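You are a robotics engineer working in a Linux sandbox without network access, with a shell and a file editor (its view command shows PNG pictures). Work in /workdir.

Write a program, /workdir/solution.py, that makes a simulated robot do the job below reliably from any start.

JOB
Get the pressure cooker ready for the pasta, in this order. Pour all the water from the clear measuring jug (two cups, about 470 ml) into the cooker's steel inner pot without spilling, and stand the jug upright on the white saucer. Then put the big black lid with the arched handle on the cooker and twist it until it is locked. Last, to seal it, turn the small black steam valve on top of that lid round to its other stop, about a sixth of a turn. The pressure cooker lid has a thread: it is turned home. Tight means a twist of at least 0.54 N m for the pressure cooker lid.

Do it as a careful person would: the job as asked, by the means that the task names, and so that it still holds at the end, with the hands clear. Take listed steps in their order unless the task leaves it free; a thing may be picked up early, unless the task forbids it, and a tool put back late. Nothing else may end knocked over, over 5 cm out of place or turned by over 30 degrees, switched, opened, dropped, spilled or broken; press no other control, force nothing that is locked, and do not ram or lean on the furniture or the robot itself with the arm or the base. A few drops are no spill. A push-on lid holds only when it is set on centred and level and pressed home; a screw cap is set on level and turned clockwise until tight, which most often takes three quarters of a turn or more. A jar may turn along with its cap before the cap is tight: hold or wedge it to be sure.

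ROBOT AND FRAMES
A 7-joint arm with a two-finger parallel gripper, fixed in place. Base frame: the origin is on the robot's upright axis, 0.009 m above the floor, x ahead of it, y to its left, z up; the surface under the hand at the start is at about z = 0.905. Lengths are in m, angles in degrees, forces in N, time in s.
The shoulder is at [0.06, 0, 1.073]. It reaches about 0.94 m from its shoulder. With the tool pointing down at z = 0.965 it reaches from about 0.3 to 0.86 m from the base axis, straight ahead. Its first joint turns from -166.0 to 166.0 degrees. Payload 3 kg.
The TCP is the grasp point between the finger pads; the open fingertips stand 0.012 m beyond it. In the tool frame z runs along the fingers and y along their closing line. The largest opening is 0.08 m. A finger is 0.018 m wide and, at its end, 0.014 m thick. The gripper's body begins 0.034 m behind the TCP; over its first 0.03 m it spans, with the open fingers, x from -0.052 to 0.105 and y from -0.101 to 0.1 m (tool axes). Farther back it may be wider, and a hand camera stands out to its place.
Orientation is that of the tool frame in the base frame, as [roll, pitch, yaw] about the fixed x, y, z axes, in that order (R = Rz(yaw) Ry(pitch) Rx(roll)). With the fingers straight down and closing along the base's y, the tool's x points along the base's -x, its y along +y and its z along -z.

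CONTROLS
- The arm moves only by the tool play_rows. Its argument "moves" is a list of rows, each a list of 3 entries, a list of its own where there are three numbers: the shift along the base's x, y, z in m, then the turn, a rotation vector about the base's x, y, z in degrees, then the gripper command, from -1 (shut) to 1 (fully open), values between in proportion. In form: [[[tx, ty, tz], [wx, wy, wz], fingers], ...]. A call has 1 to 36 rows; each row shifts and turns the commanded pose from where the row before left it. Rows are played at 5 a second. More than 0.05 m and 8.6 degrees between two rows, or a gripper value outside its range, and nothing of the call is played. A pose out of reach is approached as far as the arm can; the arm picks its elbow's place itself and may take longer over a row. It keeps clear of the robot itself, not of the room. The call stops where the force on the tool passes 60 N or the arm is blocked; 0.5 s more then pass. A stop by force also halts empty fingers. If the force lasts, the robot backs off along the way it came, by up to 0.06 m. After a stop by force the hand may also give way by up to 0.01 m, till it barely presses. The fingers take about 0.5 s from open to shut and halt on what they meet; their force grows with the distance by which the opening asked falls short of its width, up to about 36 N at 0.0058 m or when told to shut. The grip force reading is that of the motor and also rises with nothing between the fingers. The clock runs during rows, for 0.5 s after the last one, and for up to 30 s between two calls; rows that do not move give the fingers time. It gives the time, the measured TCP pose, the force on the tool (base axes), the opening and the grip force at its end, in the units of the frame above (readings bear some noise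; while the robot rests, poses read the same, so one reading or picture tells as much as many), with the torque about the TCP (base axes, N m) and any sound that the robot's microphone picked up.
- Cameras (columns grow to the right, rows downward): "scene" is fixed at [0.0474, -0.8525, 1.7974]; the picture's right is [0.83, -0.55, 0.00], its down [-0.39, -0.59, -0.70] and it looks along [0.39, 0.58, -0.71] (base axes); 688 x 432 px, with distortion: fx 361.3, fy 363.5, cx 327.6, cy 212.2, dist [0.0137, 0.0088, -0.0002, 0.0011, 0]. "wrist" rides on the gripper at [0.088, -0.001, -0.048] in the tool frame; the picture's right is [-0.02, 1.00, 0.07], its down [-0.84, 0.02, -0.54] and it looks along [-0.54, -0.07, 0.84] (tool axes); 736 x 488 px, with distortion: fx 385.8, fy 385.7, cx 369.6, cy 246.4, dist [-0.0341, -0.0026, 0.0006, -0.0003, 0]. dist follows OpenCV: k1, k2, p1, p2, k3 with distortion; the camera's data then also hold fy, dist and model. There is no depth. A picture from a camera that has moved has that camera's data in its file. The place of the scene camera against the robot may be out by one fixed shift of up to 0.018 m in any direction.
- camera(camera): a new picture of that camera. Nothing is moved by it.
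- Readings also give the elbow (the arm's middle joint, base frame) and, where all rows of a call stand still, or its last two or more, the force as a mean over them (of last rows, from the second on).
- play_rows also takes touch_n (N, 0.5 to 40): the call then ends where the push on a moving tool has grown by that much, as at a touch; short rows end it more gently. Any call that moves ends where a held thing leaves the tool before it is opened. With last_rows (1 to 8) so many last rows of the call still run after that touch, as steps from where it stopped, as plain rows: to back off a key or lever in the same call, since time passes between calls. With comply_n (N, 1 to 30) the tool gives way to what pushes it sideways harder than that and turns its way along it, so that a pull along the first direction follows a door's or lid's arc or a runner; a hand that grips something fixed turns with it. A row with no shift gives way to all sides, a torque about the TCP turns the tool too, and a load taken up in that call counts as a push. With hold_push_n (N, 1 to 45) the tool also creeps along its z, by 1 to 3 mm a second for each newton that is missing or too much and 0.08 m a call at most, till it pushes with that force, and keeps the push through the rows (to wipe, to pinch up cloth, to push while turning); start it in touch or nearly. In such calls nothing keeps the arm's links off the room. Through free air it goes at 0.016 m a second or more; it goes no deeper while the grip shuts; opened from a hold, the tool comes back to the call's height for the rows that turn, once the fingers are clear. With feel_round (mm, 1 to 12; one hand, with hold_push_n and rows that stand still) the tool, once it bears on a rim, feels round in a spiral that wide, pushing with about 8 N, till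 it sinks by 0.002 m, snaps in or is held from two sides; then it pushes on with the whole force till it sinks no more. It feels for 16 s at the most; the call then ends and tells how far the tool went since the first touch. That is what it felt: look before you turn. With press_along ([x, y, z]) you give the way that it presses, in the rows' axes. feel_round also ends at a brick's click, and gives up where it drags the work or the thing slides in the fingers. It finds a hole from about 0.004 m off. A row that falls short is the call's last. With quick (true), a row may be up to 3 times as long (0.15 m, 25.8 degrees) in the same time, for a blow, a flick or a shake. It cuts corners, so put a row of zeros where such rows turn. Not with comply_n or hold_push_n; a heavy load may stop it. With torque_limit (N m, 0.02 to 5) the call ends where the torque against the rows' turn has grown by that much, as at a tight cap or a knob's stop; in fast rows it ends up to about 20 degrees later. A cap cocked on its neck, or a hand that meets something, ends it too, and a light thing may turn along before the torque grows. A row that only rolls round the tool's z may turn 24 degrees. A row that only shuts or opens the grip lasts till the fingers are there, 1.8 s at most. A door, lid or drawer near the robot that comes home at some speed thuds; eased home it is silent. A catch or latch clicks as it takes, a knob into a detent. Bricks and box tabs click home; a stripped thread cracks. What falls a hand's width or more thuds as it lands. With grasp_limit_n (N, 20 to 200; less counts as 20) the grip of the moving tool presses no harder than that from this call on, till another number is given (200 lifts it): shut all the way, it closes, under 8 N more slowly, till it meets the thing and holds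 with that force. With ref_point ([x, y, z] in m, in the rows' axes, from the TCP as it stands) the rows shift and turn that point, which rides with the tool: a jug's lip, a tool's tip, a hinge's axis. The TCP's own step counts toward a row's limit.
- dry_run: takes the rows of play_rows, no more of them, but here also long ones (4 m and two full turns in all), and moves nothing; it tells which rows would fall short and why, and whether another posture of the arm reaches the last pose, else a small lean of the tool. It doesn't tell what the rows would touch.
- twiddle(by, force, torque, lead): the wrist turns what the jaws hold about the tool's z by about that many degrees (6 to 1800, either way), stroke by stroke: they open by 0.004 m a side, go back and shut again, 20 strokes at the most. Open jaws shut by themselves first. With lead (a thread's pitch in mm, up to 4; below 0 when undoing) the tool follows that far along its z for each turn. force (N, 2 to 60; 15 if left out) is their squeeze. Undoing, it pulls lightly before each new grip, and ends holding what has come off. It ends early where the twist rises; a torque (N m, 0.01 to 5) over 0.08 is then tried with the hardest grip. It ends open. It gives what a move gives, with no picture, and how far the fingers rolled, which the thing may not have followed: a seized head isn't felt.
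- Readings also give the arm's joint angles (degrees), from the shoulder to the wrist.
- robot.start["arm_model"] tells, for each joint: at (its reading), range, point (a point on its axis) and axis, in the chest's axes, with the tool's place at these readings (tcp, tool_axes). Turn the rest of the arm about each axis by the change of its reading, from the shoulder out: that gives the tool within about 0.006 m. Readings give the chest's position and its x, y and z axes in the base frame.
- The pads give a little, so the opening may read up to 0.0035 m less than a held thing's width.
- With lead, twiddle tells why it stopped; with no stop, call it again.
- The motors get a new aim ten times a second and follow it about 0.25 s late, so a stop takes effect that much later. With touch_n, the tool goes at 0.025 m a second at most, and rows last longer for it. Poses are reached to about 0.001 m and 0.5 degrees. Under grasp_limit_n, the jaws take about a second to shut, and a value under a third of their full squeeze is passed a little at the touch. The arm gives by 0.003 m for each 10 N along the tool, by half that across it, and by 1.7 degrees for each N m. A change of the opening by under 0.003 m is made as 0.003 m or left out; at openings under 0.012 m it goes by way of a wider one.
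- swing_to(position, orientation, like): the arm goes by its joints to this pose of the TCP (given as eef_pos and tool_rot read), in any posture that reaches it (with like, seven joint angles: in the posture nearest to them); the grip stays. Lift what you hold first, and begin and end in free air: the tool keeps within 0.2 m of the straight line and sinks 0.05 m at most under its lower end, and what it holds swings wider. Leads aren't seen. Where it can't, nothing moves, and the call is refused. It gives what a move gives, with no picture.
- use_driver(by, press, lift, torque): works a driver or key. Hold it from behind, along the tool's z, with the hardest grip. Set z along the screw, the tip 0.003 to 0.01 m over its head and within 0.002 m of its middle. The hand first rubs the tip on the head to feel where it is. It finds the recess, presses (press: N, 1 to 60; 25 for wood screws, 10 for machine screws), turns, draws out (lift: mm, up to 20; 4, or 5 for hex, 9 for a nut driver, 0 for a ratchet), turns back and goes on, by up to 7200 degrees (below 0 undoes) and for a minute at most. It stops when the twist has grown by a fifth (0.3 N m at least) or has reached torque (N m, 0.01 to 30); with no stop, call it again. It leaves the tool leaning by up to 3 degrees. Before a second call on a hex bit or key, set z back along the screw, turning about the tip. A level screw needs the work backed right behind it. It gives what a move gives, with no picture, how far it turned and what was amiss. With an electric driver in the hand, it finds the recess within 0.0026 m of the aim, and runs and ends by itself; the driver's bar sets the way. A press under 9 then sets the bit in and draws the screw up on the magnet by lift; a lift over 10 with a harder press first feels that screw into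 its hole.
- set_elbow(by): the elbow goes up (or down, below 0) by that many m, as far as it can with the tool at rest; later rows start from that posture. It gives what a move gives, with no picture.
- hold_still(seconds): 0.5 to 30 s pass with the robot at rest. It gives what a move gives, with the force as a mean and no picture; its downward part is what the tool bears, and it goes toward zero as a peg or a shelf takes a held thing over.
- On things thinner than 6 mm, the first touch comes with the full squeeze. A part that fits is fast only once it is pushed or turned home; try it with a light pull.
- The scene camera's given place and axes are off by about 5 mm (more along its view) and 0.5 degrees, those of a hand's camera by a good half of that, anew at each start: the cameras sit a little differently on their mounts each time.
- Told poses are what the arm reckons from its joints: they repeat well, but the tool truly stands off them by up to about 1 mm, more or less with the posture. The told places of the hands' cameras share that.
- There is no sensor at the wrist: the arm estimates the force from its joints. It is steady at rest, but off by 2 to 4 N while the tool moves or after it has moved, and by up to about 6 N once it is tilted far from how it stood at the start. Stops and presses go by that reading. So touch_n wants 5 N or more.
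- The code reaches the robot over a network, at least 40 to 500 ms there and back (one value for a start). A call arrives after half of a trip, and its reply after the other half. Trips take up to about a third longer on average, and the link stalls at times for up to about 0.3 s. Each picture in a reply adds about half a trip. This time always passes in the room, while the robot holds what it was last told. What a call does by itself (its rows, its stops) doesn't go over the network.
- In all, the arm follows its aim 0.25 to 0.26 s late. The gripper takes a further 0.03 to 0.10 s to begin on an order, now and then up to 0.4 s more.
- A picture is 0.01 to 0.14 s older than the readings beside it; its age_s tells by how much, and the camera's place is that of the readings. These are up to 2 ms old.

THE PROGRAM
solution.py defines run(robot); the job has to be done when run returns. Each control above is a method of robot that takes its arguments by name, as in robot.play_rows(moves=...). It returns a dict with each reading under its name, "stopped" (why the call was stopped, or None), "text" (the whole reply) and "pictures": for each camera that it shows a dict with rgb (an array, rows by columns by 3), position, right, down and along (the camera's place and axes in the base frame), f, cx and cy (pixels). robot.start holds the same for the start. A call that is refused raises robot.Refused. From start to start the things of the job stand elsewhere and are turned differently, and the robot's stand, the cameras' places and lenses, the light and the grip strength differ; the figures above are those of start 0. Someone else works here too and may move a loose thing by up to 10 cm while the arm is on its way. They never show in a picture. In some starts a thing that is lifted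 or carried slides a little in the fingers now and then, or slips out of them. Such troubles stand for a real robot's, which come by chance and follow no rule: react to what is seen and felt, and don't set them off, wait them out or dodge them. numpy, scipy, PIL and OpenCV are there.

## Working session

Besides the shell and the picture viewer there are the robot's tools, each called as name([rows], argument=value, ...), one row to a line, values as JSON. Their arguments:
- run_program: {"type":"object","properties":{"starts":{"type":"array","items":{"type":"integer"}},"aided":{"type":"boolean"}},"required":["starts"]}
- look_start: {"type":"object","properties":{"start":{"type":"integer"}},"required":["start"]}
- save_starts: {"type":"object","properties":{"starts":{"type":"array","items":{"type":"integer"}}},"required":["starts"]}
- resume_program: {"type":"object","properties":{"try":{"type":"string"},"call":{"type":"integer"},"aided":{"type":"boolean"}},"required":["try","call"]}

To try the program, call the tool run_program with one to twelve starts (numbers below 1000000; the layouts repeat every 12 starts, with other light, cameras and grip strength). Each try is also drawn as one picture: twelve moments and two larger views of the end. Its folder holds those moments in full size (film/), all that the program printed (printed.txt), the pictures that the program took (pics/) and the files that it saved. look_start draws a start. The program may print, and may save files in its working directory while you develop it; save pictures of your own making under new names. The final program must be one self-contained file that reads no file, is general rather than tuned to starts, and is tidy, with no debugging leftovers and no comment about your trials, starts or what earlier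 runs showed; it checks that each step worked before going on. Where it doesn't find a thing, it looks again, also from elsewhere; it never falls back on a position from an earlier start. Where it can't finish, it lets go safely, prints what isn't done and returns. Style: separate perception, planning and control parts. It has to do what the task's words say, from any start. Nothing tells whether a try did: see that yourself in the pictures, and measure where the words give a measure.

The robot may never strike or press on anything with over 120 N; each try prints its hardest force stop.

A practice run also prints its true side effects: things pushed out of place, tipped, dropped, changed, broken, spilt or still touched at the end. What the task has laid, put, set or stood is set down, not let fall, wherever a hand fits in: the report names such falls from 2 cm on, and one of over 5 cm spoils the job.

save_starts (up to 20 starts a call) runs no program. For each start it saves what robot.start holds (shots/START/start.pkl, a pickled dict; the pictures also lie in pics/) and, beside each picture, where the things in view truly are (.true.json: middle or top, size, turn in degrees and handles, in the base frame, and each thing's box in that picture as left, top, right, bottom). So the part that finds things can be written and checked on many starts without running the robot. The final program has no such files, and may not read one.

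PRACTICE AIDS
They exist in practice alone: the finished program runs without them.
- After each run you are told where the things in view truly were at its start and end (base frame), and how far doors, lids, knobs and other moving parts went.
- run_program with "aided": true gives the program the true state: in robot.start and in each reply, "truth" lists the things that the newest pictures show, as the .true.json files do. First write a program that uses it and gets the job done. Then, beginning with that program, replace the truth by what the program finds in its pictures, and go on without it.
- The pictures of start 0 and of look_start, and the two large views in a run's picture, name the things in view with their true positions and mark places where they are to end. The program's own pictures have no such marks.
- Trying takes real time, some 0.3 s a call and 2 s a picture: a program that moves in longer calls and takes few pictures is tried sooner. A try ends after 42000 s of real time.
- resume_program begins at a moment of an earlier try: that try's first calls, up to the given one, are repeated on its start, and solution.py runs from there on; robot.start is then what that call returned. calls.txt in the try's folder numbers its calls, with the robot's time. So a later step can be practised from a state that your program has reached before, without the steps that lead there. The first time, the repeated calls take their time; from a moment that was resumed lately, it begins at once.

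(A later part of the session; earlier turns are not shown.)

```bash
cd /workdir && ls && ls runs | tail -20 && cat dev/aided.py
```

```text
dev
pics
runs
shots
solution.py
start0
005_start9
006_start0
006_start9
007_start7
008_start7
009_start7
010_start7
011_start7
012_start14
012_start20
013_start12
013_start13
013_start15
013_start16
013_start17
013_start18
013_start19
013_start21
013_start22
013_start23
import pickle
import numpy as np, cv2
from scipy.spatial.transform import Rotation as Rot
np.set_printoptions(precision=4,suppress=True,linewidth=200)
Z=np.array([0,0,1.]); SH=np.array([0.06,0,1.073])
def hd(d): return np.array([np.cos(np.radians(d)),np.sin(np.radians(d)),0])
def az(v): return np.degrees(np.arctan2(v[1],v[0]))
def wrap(a,lo=-180): return (a-lo)%360+lo
def Rz(a): return Rot.from_euler('z',a,degrees=True).as_matrix()
def Ry(a): return Rot.from_euler('y',a,degrees=True).as_matrix()
def rv(Ra,Rb): return np.degrees(Rot.from_matrix(Rb@Ra.T).as_rotvec())
def atz(p,z): return np.array([p[0],p[1],z])
class Pose:
    def __init__(s,p,h,l=0): s.p=np.array(p,float); s.h=h; s.l=l
    @property
    def R(s): return Rz(s.h-180)@Ry(s.l)@np.diag([-1.,1,-1])
    def up(s,d): return Pose(s.p+Z*d,s.h,s.l)
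    def at(s,z): return Pose(atz(s.p,z),s.h,s.l)
def mix(a,b,f): return Pose(a.p+f*(b.p-a.p),a.h+f*(b.h-a.h),a.l+f*(b.l-a.l))
def arc(a,b):
    out=[]
    for f in np.linspace(0,1,9)[1:]:
        m=mix(a,b,f); r=(1-f)*np.hypot(*(a.p-SH)[:2])+f*np.hypot(*(b.p-SH)[:2]); m.p=atz(SH+hd(az(m.p-SH))*r,m.p[2]); out.append(m)
    return out
def truth(o): return {x['name']:x for x in o['truth']}
class Arm:
    def __init__(s,robot):
        s.r=robot; s.h=180; s.take(robot.start); s.g=1.; s.k=0; s.T=truth(robot.start)
        c=robot.start['pictures']['wrist']; s.cp=s.R.T@(c['position']-s.p); s.ca=s.R.T@c['along']
        pickle.dump(dict(robot.start),open('start.pkl','wb'))
    def take(s,o):
        s.o=o; s.p=np.array(o['eef_pos']); s.R=Rot.from_euler('xyz',o['tool_rot'],degrees=True).as_matrix()
        s.h=wrap(az(s.R[:,1])+90,s.h-180); s.pose=Pose(s.p,s.h,np.degrees(np.arctan2(s.R[:,2]@hd(s.h),-s.R[2,2])))
        if hasattr(s,'T'): s.T.update(truth(o))
        x={k[:20]:str(v)[:90] for k,v in o.items() if k.startswith(('stopped in','out of','heard'))}
        if x: print('  !',o['time'],x)
        return o
    def go(s,poses,step=0.04,turn=8,ease=True,**kw):
        P=[s.pose]+(poses if isinstance(poses,list) else [poses])
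        cost=np.array([max(np.linalg.norm(b.p-a.p)/step,np.hypot(b.h-a.h,b.l-a.l)/turn,1e-6) for a,b in zip(P,P[1:])])
        S=np.r_[0,np.cumsum(cost)]; n=int(np.ceil(S[-1]))
        w=np.ones(n) if not ease else np.r_[1/3,2/3,np.ones(max(n-2,0)),2/3,1/3]
        Q=[]
        for x in np.cumsum(w)/w.sum()*S[-1]:
            i=min(np.searchsorted(S,x,'right')-1,len(cost)-1); Q.append(mix(P[i],P[i+1],(x-S[i])/cost[i]))
        F=[(s.p,s.R)]+[(q.p,q.R) for q in Q]
        rows=[[list(b[0]-a[0]),list(rv(a[1],b[1])),s.g] for a,b in zip(F,F[1:])]
        for i in range(0,len(rows),20):
            s.h=Q[min(i+10,len(Q)-1)].h
            o=s.take(s.r.play_rows(moves=rows[i:i+20],**kw))
            if o['stopped'] or 'out of reach' in o['text']: return False
        return True
    def grip(s,g): s.g=g; return s.take(s.r.play_rows(moves=[[[0,0,0],[0,0,0],g]]*2))
    def pic(s,cam,name):
        o=dict(s.r.camera(camera=cam)); s.T.update(truth(o)); o['reading']={k:v for k,v in s.o.items() if k not in('pictures','truth')}; o['T']=dict(s.T)
        pickle.dump(o,open(f'{s.k:02d}_{name}.pkl','wb')); s.k+=1
    def view(s,t,h,el,d):
        P=Pose(t,h+180,el-np.degrees(np.arctan2(s.ca[2],-s.ca[0]))); P.p=t-P.R@(s.cp+s.ca*d); return P
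    def look(s,t,h,el,d,name): s.go(arc(s.pose,s.view(t,az(t-SH)+h,el,d))); s.pic('wrist',name)
    def rel(s,tag,n):
        t=s.T[n]; print(tag,s.o['time'],'in hand',(s.R.T@(t['centre']-s.p)*1000).round(),'tilt',t['tilt'],'lean',round(s.pose.l),'F',s.o['force'],'M',round(float(s.R[:,1]@s.o['moment']),2),s.o['grip_width'],s.o['grip_force'],np.round(s.o['joint angles']))
J='measuring jug';L='pressure cooker lid'
def jugpose(A):
    t=A.T[J]; return atz(np.array(t['centre'])-0.021*hd(t['yaw']),t['foot_top_z'][0]),t['yaw']
def potpos(A): return atz(A.T['inner pot']['centre'],A.T['inner pot']['foot_top_z'][1])
def run(robot):
    try: job(robot)
    finally: print(' '*4000)
def job(robot):
    A=Arm(robot); sc=robot.start['pictures']['scene']
    mid=sc['position']+sc['along']*(0.98-sc['position'][2])/sc['along'][2]; a0=az(mid-SH)
    for k,d in enumerate((-30,10)): A.look(atz(SH+hd(a0+d)*0.52,0.91),0,66,0.6,f'survey{k}'); k or A.pic('scene','scene')
    zt=A.T['saucer']['foot_top_z'][0]; pot=potpos(A)
    print('mid',a0,'pot',az(pot-SH))
    for k,v in enumerate([(-60,52,0.28),(0,75,0.22),(65,48,0.33)]): A.look(pot,*v,f'pot{k}')
    lean=0
    for att in range(5):
        c,yaw=jugpose(A)
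        if att==0:
            for k,v in enumerate([(55,55,0.33),(0,80,0.33),(-55,55,0.33)]): A.look(c+Z*0.07,*v,f'jug{k}')
        g=c+hd(yaw)*0.094+Z*0.113; arm=az(g-SH); G=Pose(g,arm+wrap(yaw+180-arm,45),-4 if np.hypot(*(g-SH)[:2])<0.27 else 4)
        A.g=0
        A.go(arc(A.pose,G.at(zt+0.29))+[G.up(0.05)]); A.pic('wrist','jugpre')
        if np.linalg.norm(jugpose(A)[0]-c)>0.003: print('JUG MOVED',c,yaw,jugpose(A)); A.go(G.at(zt+0.29)); continue
        A.go(G,touch_n=10)
        if np.linalg.norm(jugpose(A)[0]-c)>0.003: print('JUG MOVED late',c,yaw,jugpose(A)); A.go(G.at(zt+0.29)); continue
        A.grip(-1); A.pic('wrist','jugshut'); A.rel('shut',J)
        g0=Rz(yaw).T@(A.p-c)
        def hand(anchor,at,h,t): return Pose(at+Rz(h-180)@Ry(-t)@(g0-anchor),h,G.l-t)
        toe=np.array([-0.052,0,0]); t0=c+Rz(yaw)@toe; carry=20
        ok=A.go([hand(toe,t0+Z*0.001,G.h,t) for t in np.linspace(0,carry,6)]+[hand(toe,t0+Z*0.04,G.h,carry)],0.008,3)
        A.rel('lifted',J)
        if ok: A.pic('wrist','juglift'); ok=A.go(hand(toe,t0+Z*0.26,G.h,carry),0.02); A.rel('high',J)
        if ok: break
        A.grip(0); print('SLIP',A.T[J]); A.go([A.pose.up(0.06),Pose(atz(A.p,zt+0.29),A.h,0)]); A.pic('scene','afterslip')
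    lip=np.array([-0.06,0,0.145])
    head=az(pot-SH)+280; u=hd(head)
    ang=np.radians(np.arange(0,360,10)); body=np.array([[(0.052+0.008*f)*np.cos(a),(0.052+0.008*f)*np.sin(a),0.145*f] for a in ang for f in np.linspace(0,1,30)])
    def pour(t):
        at=pot-u*np.interp(t,[55,95],[0.05,0.03]); P=at+(body-lip)@(Rz(head-180)@Ry(-t)).T
        near=np.linalg.norm((P-pot)[:,:2],axis=1)<0.14
        return hand(lip,at+Z*(pot[2]+0.03-P[near,2].min()),head,t)
    W=pour(carry); W.p+=u*0.22+Z*0.02
    A.go(arc(A.pose,W),0.025,6); A.pic('wrist','potheld'); A.pic('scene','potheld_s'); A.rel('wait',J)
    A.go(pour(carry),0.02); A.pic('scene','over_s'); A.pic('wrist','over'); A.rel('over',J)
    if np.linalg.norm(potpos(A)-pot)>0.003: print('POT MOVED',pot,potpos(A)); pot=potpos(A); A.go(pour(carry),0.02)
    A.go([pour(t) for t in np.linspace(carry,40,5)],0.01,3); A.rel('40',J)
    A.go([pour(t) for t in np.linspace(40,105,20)],0.01,1.2); A.take(robot.hold_still(seconds=2)); A.pic('wrist','poured'); A.rel('poured',J)
    A.go([pour(t) for t in np.linspace(105,0,20)],0.03,6)
    sau=atz(A.T['saucer']['centre'],zt); hs=az(sau-SH)+340
    W=hand(np.zeros(3),sau+Z*0.26+hd(hs)*0.1,hs,0)
    A.go(arc(A.pose,W),0.03,7); A.pic('wrist','sauheld'); A.pic('scene','sauheld_s'); A.rel('sau',J)
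    for k in range(3):
        s2=atz(A.T['saucer']['centre'],zt)
        if np.linalg.norm(s2-sau)>0.003: print('SAUCER MOVED',k,sau,s2)
        elif k: break
        sau=s2; t=A.T[J]; sag=t['tilt']*np.sign(hd(A.h)@(np.array(t['centre'])-t['handles'][0])*0+ (t['handles'][0][2]-t['centre'][2]-0.0025))
        G.l=A.pose.l+sag; Rj=Rz(A.h-180)@Ry(-sag); g0=Rj.T@(A.p-t['centre'])+[0.021,0,0.0725]
        S=hand(np.zeros(3),sau+Z*0.045,hs,0)
        A.go([S.at(A.p[2]),S],0.03); A.pic('wrist','saulow'); A.rel('low',J)
    A.go(S.up(-0.05),0.002,ease=False,touch_n=6); A.grip(0)
    A.go(A.pose.up(0.17)); A.pic('wrist','placed'); A.pic('scene','placed_s')
    print('placed',jugpose(A)[0]-atz(A.T['saucer']['centre'],zt),A.T[J]['tilt'])
    A.g=1; A.look(sau+Z*0.05,100,70,0.33,'placed2')
    A.look(pot,0,70,0.26,'potfull')
    for att in range(5):
        v=np.array(A.T['steam valve']['pivot']); a=az(v-SH)+4
        if att==0:
            A.go(arc(A.pose,Pose(atz(SH+hd(a-6)*0.64,zt+0.30),205+a,-5))); A.pic('wrist','lid0')
        A.go(arc(A.pose,Pose(atz(SH+hd(a)*0.68,zt+0.27),165+a,-5))); A.pic('wrist','lid1')
        t=A.T[L]; c=atz(t['centre'],zt); G=Pose(c+Z*0.098,wrap(t['yaw']-90,a+90),-22); A.g=0.6
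        A.go(Pose(G.p-G.R[:,2]*0.06,G.h,G.l)); A.pic('wrist','lidpre')
        if np.linalg.norm(atz(A.T[L]['centre'],zt)-c)>0.003: print('LID MOVED',t,A.T[L]); continue
        A.go(G,touch_n=10); A.grip(-1); A.pic('wrist','lidshut'); A.rel('shut',L)
        ok=A.go([Pose(G.p+Z*z-hd(a)*b,G.h,G.l) for z,b in ((0.05,0.01),(0.1,0.05),(0.27,0.11))],0.015); A.rel('lift',L)
        if ok: break
        A.grip(0.6); print('SLIP',A.T[L])
    A.pic('scene','lidhigh_s'); pot=potpos(A)
    S=Pose(pot+Z*0.11,az(pot-SH)+135,G.l)
    A.go([S.up(0.02),S],0.02); A.pic('wrist','lidover'); A.pic('scene','lidover_s'); A.rel('over',L)
    S.p+=atz(potpos(A)-A.T[L]['centre'],0); A.go(S)
    A.go(S.up(-0.05),0.002,ease=False,touch_n=14); A.rel('set',L); A.grip(0.6); print(A.T[L]['centre']-potpos(A),A.T[L]['tilt'])
    A.go([A.pose.up(0.03),Pose(A.p+Z*0.11,A.h,0)]); A.pic('wrist','lidon')
    A.go(Pose(A.T[L]['centre']+Z*0.08,A.h,0)); A.go(Pose(A.T[L]['centre']+Z*0.043,A.h,0),touch_n=10); A.grip(-1); h0=A.h
    A.take(robot.play_rows(moves=[[[0,0,0],[0,0,-1.5],-1]]*36,torque_limit=1.0)); print('twist',A.h-h0,A.o['moment'])
    A.grip(0.6); A.go(A.pose.up(0.08)); A.g=-1
    base=np.array(A.T['steam valve']['pivot'])-Z*0.06; yaw=wrap(A.T[L]['yaw'],A.h-90)
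    def vp(t,z): return Pose(base+Rz(yaw+t)@np.array([-0.019,-0.03,z]),yaw+t,-8)
    A.go(vp(0,0.16)); A.pic('wrist','valve0'); A.go(vp(0,0.11)); A.go(vp(0,0.078),touch_n=6)
    A.go([vp(t,0.078) for t in range(5,91,5)],0.002,2,ease=False,touch_n=9); print('valve',A.h-yaw,A.T['steam valve']['now'],A.o['force']); t=A.h-yaw
    A.go([vp(t-15,0.078),vp(t-15,0.16),vp(0,0.16)]); A.pic('wrist','valve1')
```

```bash
cd /workdir && cat dev/geo.py dev/m2.py dev/sheet.py dev/last; ls runs/013_start12 runs/013_start12/film runs/013_start12/pics
```

```text
import pickle, numpy as np, cv2
from scipy.optimize import least_squares
np.set_printoptions(precision=4,suppress=True,linewidth=200)
class Cam:
    def __init__(s,c):
        s.rgb=np.asarray(c['rgb']); s.p=np.array(c['position'],float)
        R=np.array([c['right'],c['down'],c['along']],float); u,_,vt=np.linalg.svd(R); s.R=u@vt
        s.K=np.array([[c['f'],0,c['cx']],[0,c.get('fy',c['f']),c['cy']],[0,0,1.]]); s.d=np.array(c.get('dist',np.zeros(5)),float)
    def proj(s,P):
        P=np.asarray(P,float); q=(P.reshape(-1,3)-s.p)@s.R.T
        return cv2.projectPoints(q,np.zeros(3),np.zeros(3),s.K,s.d)[0].reshape(P.shape[:-1]+(2,))
    def ray(s,uv):
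        uv=np.asarray(uv,float); n=cv2.undistortPoints(uv.reshape(-1,1,2),s.K,s.d).reshape(-1,2)
        r=np.c_[n,np.ones(len(n))]@s.R; return (r/np.linalg.norm(r,axis=1)[:,None]).reshape(uv.shape[:-1]+(3,))
    def onz(s,uv,z):
        r=s.ray(uv); return s.p+r*((z-s.p[2])/r[...,2])[...,None]
    def plane(s,o,ex,ey,xs,ys):
        X,Y=np.meshgrid(xs,ys); uv=s.proj(np.asarray(o)+X[...,None]*ex+Y[...,None]*ey).astype(np.float32)
        return cv2.remap(s.rgb,uv[...,0],uv[...,1],cv2.INTER_CUBIC)
def load(f,cam='wrist'): return Cam(pickle.load(open(f,'rb'))['pictures'][cam])
def tri(obs):
    A=np.zeros((3,3));b=np.zeros(3)
    for c,uv in obs:
        r=c.ray(uv); M=np.eye(3)-np.outer(r,r);A+=M;b+=M@c.p
    P=np.linalg.solve(A,b); return P,[np.linalg.norm(c.proj(P)-uv).round(1) for c,uv in obs]
def hd(deg): return np.array([np.cos(np.radians(deg)),np.sin(np.radians(deg)),0])
Z=np.array([0,0,1.])
def grid(im,xs,ys,step=0.01):
    im=im.copy()
    for x in np.arange(np.ceil(min(xs)/step)*step,max(xs),step):
        i=int(round(np.argmin(abs(xs-x)))); im[::4,i]=(255,255,0); cv2.putText(im,f'{x*1000:.0f}',(i-8,10),0,0.3,(255,255,0))
    for y in np.arange(np.ceil(min(ys)/step)*step,max(ys),step):
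        i=int(round(np.argmin(abs(ys-y)))); im[i,::4]=(255,255,0); cv2.putText(im,f'{y*1000:.0f}',(0,i),0,0.3,(255,255,0))
    return im
import sys,json; sys.path.insert(0,'dev')
from geo import *
def T(s):
    d={}
    for c in ('scene','wrist'):
        for t in json.load(open(f'shots/{s}/pics/000_{c}.true.json'))['things']: d[t['name']]=t
    return d
def room(s):
    t=T(s); o=np.array(t['inner pot']['centre']); o[2]=t['saucer']['foot_top_z'][0]
    v=np.array(t['steam valve']['pivot'])-o; a=np.degrees(np.arctan2(v[1],v[0]))+33.4
    return o,np.column_stack([hd(a),hd(a+90),Z]),a
def cam(s,n='scene'):
    c=load(f'shots/{s}/start.pkl',n); o,R,a=room(s); c.p=R.T@(c.p-o); c.R=c.R@R; return c
if __name__=='__main__':
    for s in range(12):
        o,R,a=room(s); t=T(s); f=lambda p:(R.T@(np.array(p)-o))[:2].round(3)
        print(s,round(a),'cooker yaw',round(t['inner pot']['yaw']-a),'shoulder',f([0.06,0,0]),'jug',f(t['measuring jug']['centre']),round(t['measuring jug']['yaw']-a),'saucer',f(t['saucer']['centre']),'valve',f(t['steam valve']['pivot']))
    off=lambda s,u,v:(cam(s),(u-688*(s%2),v-432*(s%6//2)))
    print('cab left front',tri([off(0,405,59),off(3,1043,524),off(4,322,931),off(5,1148,969),off(10,320,952),off(2,366,498)]))
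    print('cab corner',tri([off(0,540,122),off(3,1211,550),off(4,473,932),off(5,1260,979),off(10,468,959),off(2,492,546)]))
    print('kettle knob',tri([off(0,371,97),off(3,1046,543),off(4,281,981),off(5,1086,979),off(10,274,973)]))
    print('pasta flap',tri([off(0,331,313),(cam(0,'wrist'),(196,215))]))
import sys,cv2,numpy as np
def sheet(ims,name,cols=2,scale=1):
    ims=[cv2.resize(i,None,fx=scale,fy=scale,interpolation=cv2.INTER_AREA if scale<1 else cv2.INTER_CUBIC) for i in ims]
    h=max(i.shape[0] for i in ims);w=max(i.shape[1] for i in ims)
    rows=(len(ims)+cols-1)//cols
    S=np.zeros((h*rows,w*cols,3),np.uint8)
    for k,i in enumerate(ims): S[k//cols*h:k//cols*h+i.shape[0],k%cols*w:k%cols*w+i.shape[1]]=i
    cv2.imwrite(name,S)
if __name__=='__main__':
    sheet([cv2.imread(f) for f in sys.argv[4:]],sys.argv[1],int(sys.argv[2]),float(sys.argv[3]))
#!/bin/bash
for d in $(ls -d /workdir/runs/* | tail -${1:-1}); do echo "== $d"; cut -c1-${2:-220} $d/printed.txt | grep -v '^ *$'; done
runs/013_start12:
00_survey0.pkl
01_scene.pkl
02_survey1.pkl
03_pot0.pkl
04_pot1.pkl
05_pot2.pkl
06_jug0.pkl
07_jug1.pkl
08_jug2.pkl
09_jugpre.pkl
10_jugshut.pkl
11_juglift.pkl
12_potheld.pkl
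13_potheld_s.pkl
14_over_s.pkl
15_over.pkl
16_poured.pkl
17_sauheld.pkl
18_sauheld_s.pkl
19_saulow.pkl
20_placed.pkl
21_placed_s.pkl
22_placed2.pkl
23_potfull.pkl
24_lid0.pkl
25_lid1.pkl
26_lidpre.pkl
27_lidshut.pkl
28_lidhigh_s.pkl
29_lidover.pkl
30_lidover_s.pkl
31_lidon.pkl
32_valve0.pkl
33_valve1.pkl
calls.txt
film
film.png
pics
printed.txt
solution.py
start.pkl

runs/013_start12/film:
00_0s.png
01_9s.png
02_29s.png
03_41s.png
04_52s.png
05_68s.png
06_83s.png
07_95s.png
08_120s.png
09_125s.png
10_151s.png
11_166s.png

runs/013_start12/pics:
000_scene.json
000_scene.png
000_wrist.json
000_wrist.png
002_wrist.json
002_wrist.png
003_scene.json
003_scene.png
005_wrist.json
005_wrist.png
008_wrist.json
008_wrist.png
010_wrist.json
010_wrist.png
013_wrist.json
013_wrist.png
015_wrist.json
015_wrist.png
018_wrist.json
018_wrist.png
020_wrist.json
020_wrist.png
024_wrist.json
024_wrist.png
028_wrist.json
028_wrist.png
031_wrist.json
031_wrist.png
035_wrist.json
035_wrist.png
036_scene.json
036_scene.png
038_scene.json
038_scene.png
039_wrist.json
039_wrist.png
047_wrist.json
047_wrist.png
053_wrist.json
053_wrist.png
054_scene.json
054_scene.png
056_wrist.json
056_wrist.png
061_wrist.json
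061_wrist.png
062_scene.json
062_scene.png
064_wrist.json
064_wrist.png
067_wrist.json
067_wrist.png
069_wrist.json
069_wrist.png
071_wrist.json
071_wrist.png
074_wrist.json
074_wrist.png
077_wrist.json
077_wrist.png
081_scene.json
081_scene.png
083_wrist.json
083_wrist.png
084_scene.json
084_scene.png
089_wrist.json
089_wrist.png
099_wrist.json
099_wrist.png
107_wrist.json
107_wrist.png
```

View /workdir/runs/013_start12/film.png

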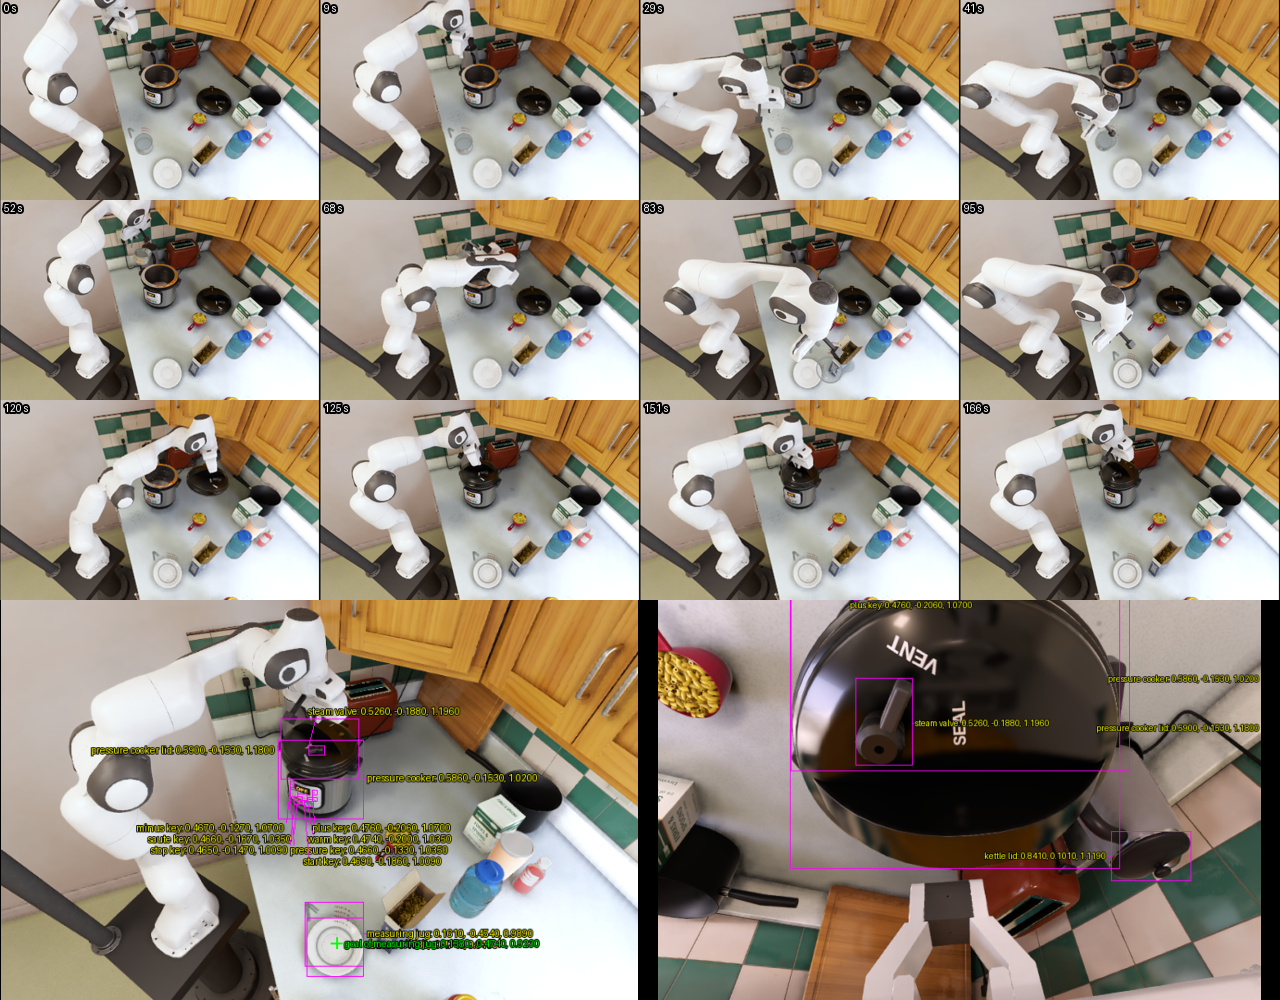

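```bash
cd /workdir && for s in 12 18 23; do echo == $s; cut -c1-200 runs/013_start$s/printed.txt | grep -v '^ *$' | head -40; done
```

```text
== 12
mid -23.737867369133284 pot -16.10233115951873
shut 36.5 in hand [75. -0. 36.] tilt 0 lean -4 F [-0.3, 0.7, 1.3] M -0.1 0.0109 59.8 [ -64.  -58.   12.  171.   13.   70. -154.]
lifted 40.6 in hand [75. -1. 35.] tilt 20 lean -24 F [0.3, -0.7, -6.9] M -0.66 0.0109 60.2 [ -68.  -35.    4.  145.   11.   93. -159.]
high 44.0 in hand [75. -0. 36.] tilt 20 lean -24 F [1.9, -0.8, -7.2] M -0.61 0.0109 59.7 [ -68.  -30.    2.  109.   11.  123. -154.]
wait 48.3 in hand [75. -1. 36.] tilt 20 lean -24 F [0.2, -0.1, -7.4] M -0.46 0.0109 59.6 [ -51.   11.   29.   67.   19.  109. -101.]
over 52.0 in hand [75. -0. 36.] tilt 20 lean -24 F [2.0, -0.5, -5.8] M -0.42 0.0109 59.9 [-39.   0.  35.  84.  24.  94. -85.]
40 55.1 in hand [74. -0. 36.] tilt 40 lean -44 F [1.0, -0.1, -6.8] M -0.26 0.0109 60.0 [-43.  -1.  30.  89.  45.  96. -93.]
poured 71.0 in hand [75. -1. 36.] tilt 105 lean -109 F [1.1, 0.0, -1.7] M 0.14 0.0109 60.3 [ -61.   15.   27.  101.   92.  120. -107.]
sau 82.8 in hand [75.  0. 37.] tilt 0 lean -3 F [-0.8, 1.1, -2.1] M -0.29 0.0109 60.1 [ -74.   -9.   -5.   98.    0.   95. -160.]
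low 86.4 in hand [74. -0. 37.] tilt 0 lean -4 F [0.2, 0.2, -0.2] M -0.22 0.0109 60.6 [ -75.  -24.    0.  144.    2.   64. -157.]
  ! 91.6 {'stopped in row 20': 'the force on the tool changed by as much as was asked; the commanded pose now lies on the '}
placed [ 0.0001 -0.0008  0.01  ] 0
  ! 113.3 {'stopped in row 4': 'the arm was blocked (forearm on something outside); the commanded pose is now the measured'}
shut 114.7 in hand [28. -1. 59.] tilt 0 lean -23 F [-2.2, -1.1, 5.9] M -0.1 0.0316 59.6 [-38.  68.  16.  25. -27.  68.  34.]
lift 120.5 in hand [27. -0. 59.] tilt 1 lean -22 F [-0.5, -0.4, -9.0] M -0.07 0.0316 59.6 [-38.  32.   9.  50. -16.  80.  31.]
over 124.9 in hand [27. -0. 60.] tilt 0 lean -22 F [0.5, 0.1, -8.5] M -0.08 0.0316 59.9 [-28. -12.  15. 110. -14.  66.  53.]
  ! 128.5 {'stopped in row 6': 'the force on the tool changed by as much as was asked; the commanded pose now lies on the '}
set 128.5 in hand [27.  1. 59.] tilt 0 lean -22 F [-0.9, 1.5, -5.5] M 0.21 0.0316 59.8 [-28. -11.  15. 110. -15.  67.  52.]
[0.    0.    0.044] 0
  ! 143.2 {'stopped in row 27': 'the torque grew by the amount asked; the commanded pose is now the measured one'}
twist -36.10069816927066 [-0.52, -0.76, 0.01]
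  ! 162.8 {'heard': 'click', 'stopped in row 20': 'the force on the tool changed by as much as was asked; the commanded pose now lies on the '}
valve 78.08608267604617 60.0 [-0.7, 0.2, 0.7]
== 18
mid 2.895374745848703 pot 18.43494882292201
shut 40.8 in hand [70. -0. 46.] tilt 0 lean 4 F [-0.8, -1.2, 0.8] M -0.07 0.011 33.5 [  12.  -49.  -32.  164.  -29.   59. -156.]
lifted 45.4 in hand [55. -0. 64.] tilt 35 lean -16 F [-0.7, 0.2, -7.6] M -0.19 0.011 33.2 [  23.  -30.  -36.  135.  -14.   86. -164.]
high 49.5 in hand [56. -0. 64.] tilt 36 lean -16 F [-1.5, 0.2, -7.6] M -0.08 0.011 33.0 [  25.  -24.  -32.   98.   -9.  118. -165.]
wait 53.1 in hand [56. -1. 64.] tilt 36 lean -16 F [-2.2, 0.7, -6.4] M -0.14 0.011 32.9 [  30.   -5.  -18.   83.   14.  106. -104.]
over 57.9 in hand [56. -1. 64.] tilt 36 lean -16 F [-1.9, -0.5, -4.5] M -0.23 0.011 32.6 [ 39. -10.  -2.  94.  16.  94. -80.]
40 61.7 in hand [55. -0. 64.] tilt 56 lean -36 F [-2.1, 0.3, -5.7] M 0.06 0.011 33.1 [ 36. -12.  -9.  98.  34.  94. -88.]
poured 78.5 in hand [56. -0. 64.] tilt 120 lean -101 F [-4.5, 1.1, -0.3] M 0.38 0.011 33.6 [  26.    2.  -32.  110.   88.  127. -110.]
  ! 85.9 {'stopped in row 5': 'the held thing left the tool; the commanded pose is now the measured one'}
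sau 85.9 in hand [-16.  -1.  65.] tilt 75 lean 3 F [0.2, -1.4, 0.4] M -0.2 0.0 25.9 [ 38. -11.  -3.  97.  -4.  94. -84.]
  ! 93.8 {'out of reach, approa': "row 5 (row 5: the arm would meet the robot's body; short by 0.011 m and 0.0 degrees)"}
low 93.8 in hand [-62.   4.  36.] tilt 38 lean 79 F [-0.4, 1.3, 0.6] M -0.44 0.0 25.9 [ -16.  -56.  -16.  174. -117.   46.  -62.]
placed [ 0.0406 -0.0366 -0.025 ] 76
shut 136.7 in hand [17. -1. 41.] tilt 0 lean -22 F [-3.3, 1.6, 0.8] M -0.25 0.0327 32.6 [ 6. 42. -9. 73. -5. 46. 30.]
lift 143.4 in hand [17. -1. 41.] tilt 1 lean -22 F [-2.2, 0.1, -9.8] M -0.22 0.0327 32.5 [  9.  16. -10.  74.  -7.  71.  28.]
over 148.4 in hand [17. -1. 40.] tilt 0 lean -22 F [0.0, 1.3, -7.9] M 0.02 0.0327 33.3 [ 22. -22.   2. 120. -17.  68.  55.]
  ! 155.6 {'stopped in row 18': 'the force on the tool changed by as much as was asked; the commanded pose now lies on the '}
set 155.6 in hand [17. -1. 41.] tilt 0 lean -22 F [-0.8, 1.7, -5.7] M -0.0 0.0323 32.7 [ 22. -22.   2. 123. -18.  65.  56.]
[0.    0.    0.043] 0
  ! 172.4 {'stopped in row 28': 'the torque grew by the amount asked; the commanded pose is now the measured one'}
twist -37.50331622615204 [0.22, -0.45, 0.37]
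  ! 193.5 {'heard': 'click', 'stopped in row 20': 'the force on the tool changed by as much as was asked; the commanded pose now lies on the '}
valve 74.45876626649124 60.0 [-0.7, 0.8, -0.9]
== 23
mid -28.662426844162244 pot -27.428741221677576
shut 34.8 in hand [70. -1. 47.] tilt 0 lean 4 F [0.1, -0.7, 2.2] M 0.17 0.0109 67.2 [-142.  -61.   55.  156.   52.   77.   86.]
lifted 39.1 in hand [69. -1. 46.] tilt 21 lean -17 F [-1.4, -0.2, -6.4] M -0.25 0.0109 66.9 [-149.  -62.   59.  134.   33.   92.   97.]
  ! 41.3 {'stopped in row 6': 'the held thing left the tool; the commanded pose is now the measured one'}
high 41.3 in hand [ 67.   9. 191.] tilt 4 lean -16 F [-3.4, 0.9, 0.1] M 0.39 0.0 50.6 [-150.  -59.   53.  124.   28.  100.   97.]
SLIP {'name': 'measuring jug', 'centre': [0.193, -0.361, 0.992], 'size': [0.162, 0.12, 0.145], 'yaw': -35.0, 'tilt': 12, 'foot_top_z': [0.904, 1.079], 'handles': [[0.253, -0.403, 0.99]]}
JUG MOVED [ 0.2713 -0.2683  0.868 ] -99.0 (array([ 0.2703, -0.2793,  0.859 ]), -99.0)
shut 59.0 in hand [72. -0. 21.] tilt 86 lean 4 F [-0.5, 0.0, 1.7] M -0.06 0.0 51.3 [-126.  -25.   63.  146.   31.   54.   13.]
lifted 63.4 in hand [52. -1. 89.] tilt 86 lean -16 F [-0.6, -1.6, 2.2] M 0.34 0.0 51.4 [-107.  -53.   51.  156.   38.   55.   14.]
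high 67.2 in hand [114.  -1. 299.] tilt 86 lean -16 F [-0.1, 1.6, 0.0] M -0.04 0.0 51.1 [-112.  -53.   36.  127.   24.   83.   16.]
wait 74.9 in hand [219. 241. 348.] tilt 86 lean -16 F [0.1, -0.4, -0.6] M 0.03 0.0 51.1 [ -68.    6.   36.   70.   12.  108. -101.]
over 79.2 in hand [427. 236. 268.] tilt 86 lean -16 F [0.6, 0.1, 2.4] M 0.2 0.0 50.8 [-56.  -3.  43.  84.  18.  96. -83.]
40 82.5 in hand [485. 242. 124.] tilt 86 lean -36 F [0.5, -0.2, 0.6] M 0.13 0.0 51.2 [-59.  -4.  36.  88.  39.  98. -91.]
poured 99.0 in hand [ 338.  240. -222.] tilt 86 lean -101 F [-0.2, -0.4, 0.7] M 0.34 0.0 51.3 [ -68.   10.   20.  101.   87.  121. -107.]
sau 111.3 in hand [-308. -106.  308.] tilt 86 lean 4 F [-0.4, -0.6, -0.2] M -0.15 0.0 50.9 [ -74.   -5.  -13.   94.   -3.   88. -158.]
  ! 114.6 {'out of reach, approa': 'row 4 (row 4: the arm is stretched; short by 0.009 m and 2.0 degrees)'}
low 114.6 in hand [-255. -130.  417.] tilt 86 lean -16 F [-0.3, 0.5, 0.3] M 0.13 0.0 50.8 [ -90.   38.  -13.   27.   13.  131. -166.]
  ! 128.0 {'out of reach, approa': 'row 13 (row 13: the arm is stretched; short by 0.003 m and 0.0 degrees)'}
  ! 130.4 {'out of reach, approa': 'row 1 (row 1: the arm is stretched; short by 0.009 m and 0.0 degrees)'}
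placed [ 0.193   0.2536 -0.054 ] 86
  ! 152.4 {'stopped in row 4': 'the arm was blocked (forearm on something outside); the commanded pose is now the measured'}
shut 153.7 in hand [17.  0. 59.] tilt 0 lean -22 F [0.8, -0.7, 1.5] M 0.14 0.0317 67.3 [-34.  65. -25.  31.  14.  65.  22.]
lift 159.8 in hand [21.  0. 63.] tilt 4 lean -22 F [1.1, -0.7, -8.0] M 0.24 0.0315 65.5 [-35.  35. -14.  45.   0.  81.  22.]
over 164.5 in hand [20.  0. 64.] tilt 1 lean -23 F [-0.3, 1.5, -4.9] M 0.22 0.0315 65.7 [-15. -14.  -6. 112. -20.  69.  56.]
  ! 168.7 {'stopped in row 5': 'the force on the tool changed by as much as was asked; the commanded pose now lies on the '}
set 168.7 in hand [18.  0. 63.] tilt 0 lean -22 F [-0.9, 0.5, -3.2] M 0.36 0.0315 65.8 [-15. -14.  -6. 112. -20.  69.  57.]
[ 0.001 -0.001  0.044] 0
twist -52.60000000000002 [-0.58, -0.64, 0.91]
  ! 208.0 {'heard': 'click', 'stopped in row 19': 'the force on the tool changed by as much as was asked; the commanded pose now lies on the '}
valve 75.50000000000003 60.0 [1.1, -0.6, 0.8]
```

View /workdir/runs/013_start23/film.png

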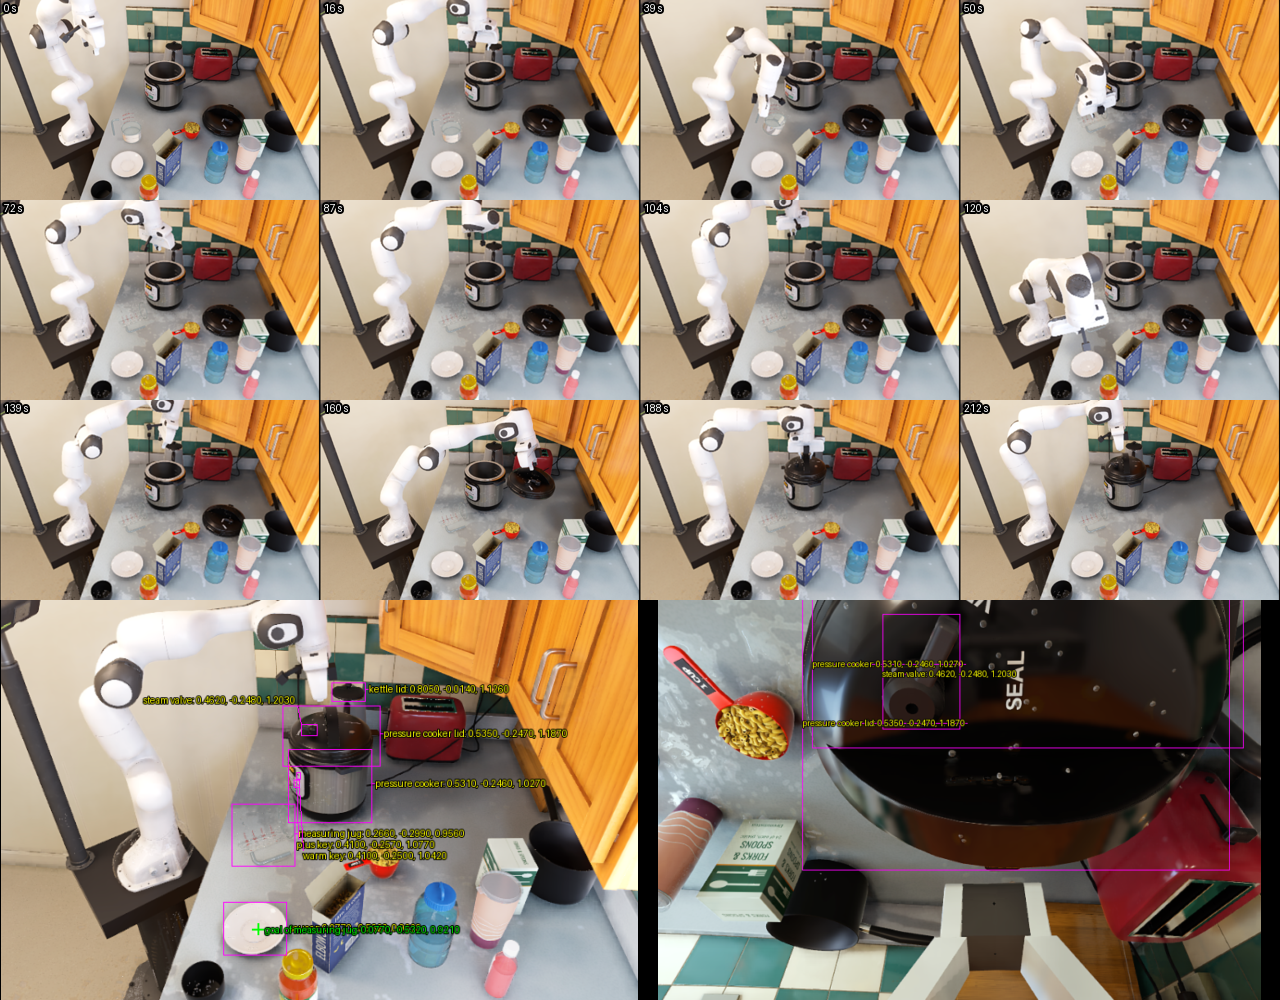

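View /workdir/runs/013_start18/film.png

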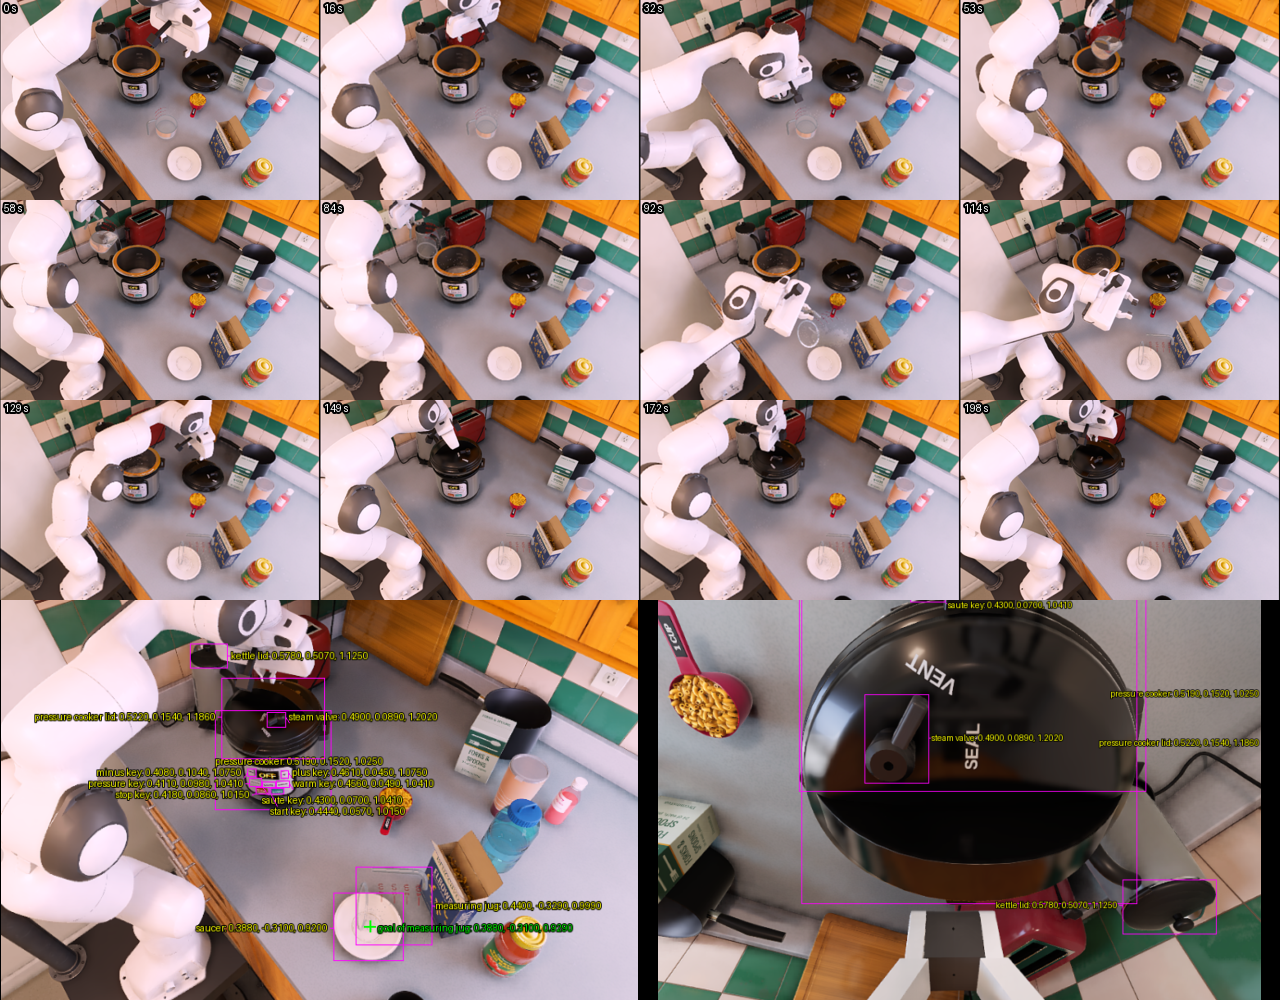

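```bash
cd /workdir && sed -n 22,36p runs/013_start23/calls.txt | cut -c1-200; echo; sed -n 40,56p runs/013_start18/calls.txt | cut -c1-200
```

```text
22 35.0 s camera
23 39.1 s play_rows
24 39.4 s camera
25 41.3 s play_rows
26 42.6 s play_rows
27 44.6 s play_rows
28 44.9 s camera
29 49.7 s play_rows
30 50.0 s camera
31 52.3 s play_rows
32 54.5 s play_rows
33 54.8 s camera
34 57.6 s play_rows
35 59.0 s play_rows
36 59.2 s camera

40 85.9 s play_rows
41 86.3 s camera
42 86.9 s camera
43 91.9 s play_rows
44 93.8 s play_rows
45 94.2 s camera
46 99.2 s play_rows
47 104.1 s play_rows
48 109.0 s play_rows
49 110.4 s play_rows
50 112.7 s play_rows
51 113.1 s camera
52 113.6 s camera
53 117.5 s play_rows
54 117.8 s camera
55 122.1 s play_rows
56 122.5 s camera
```

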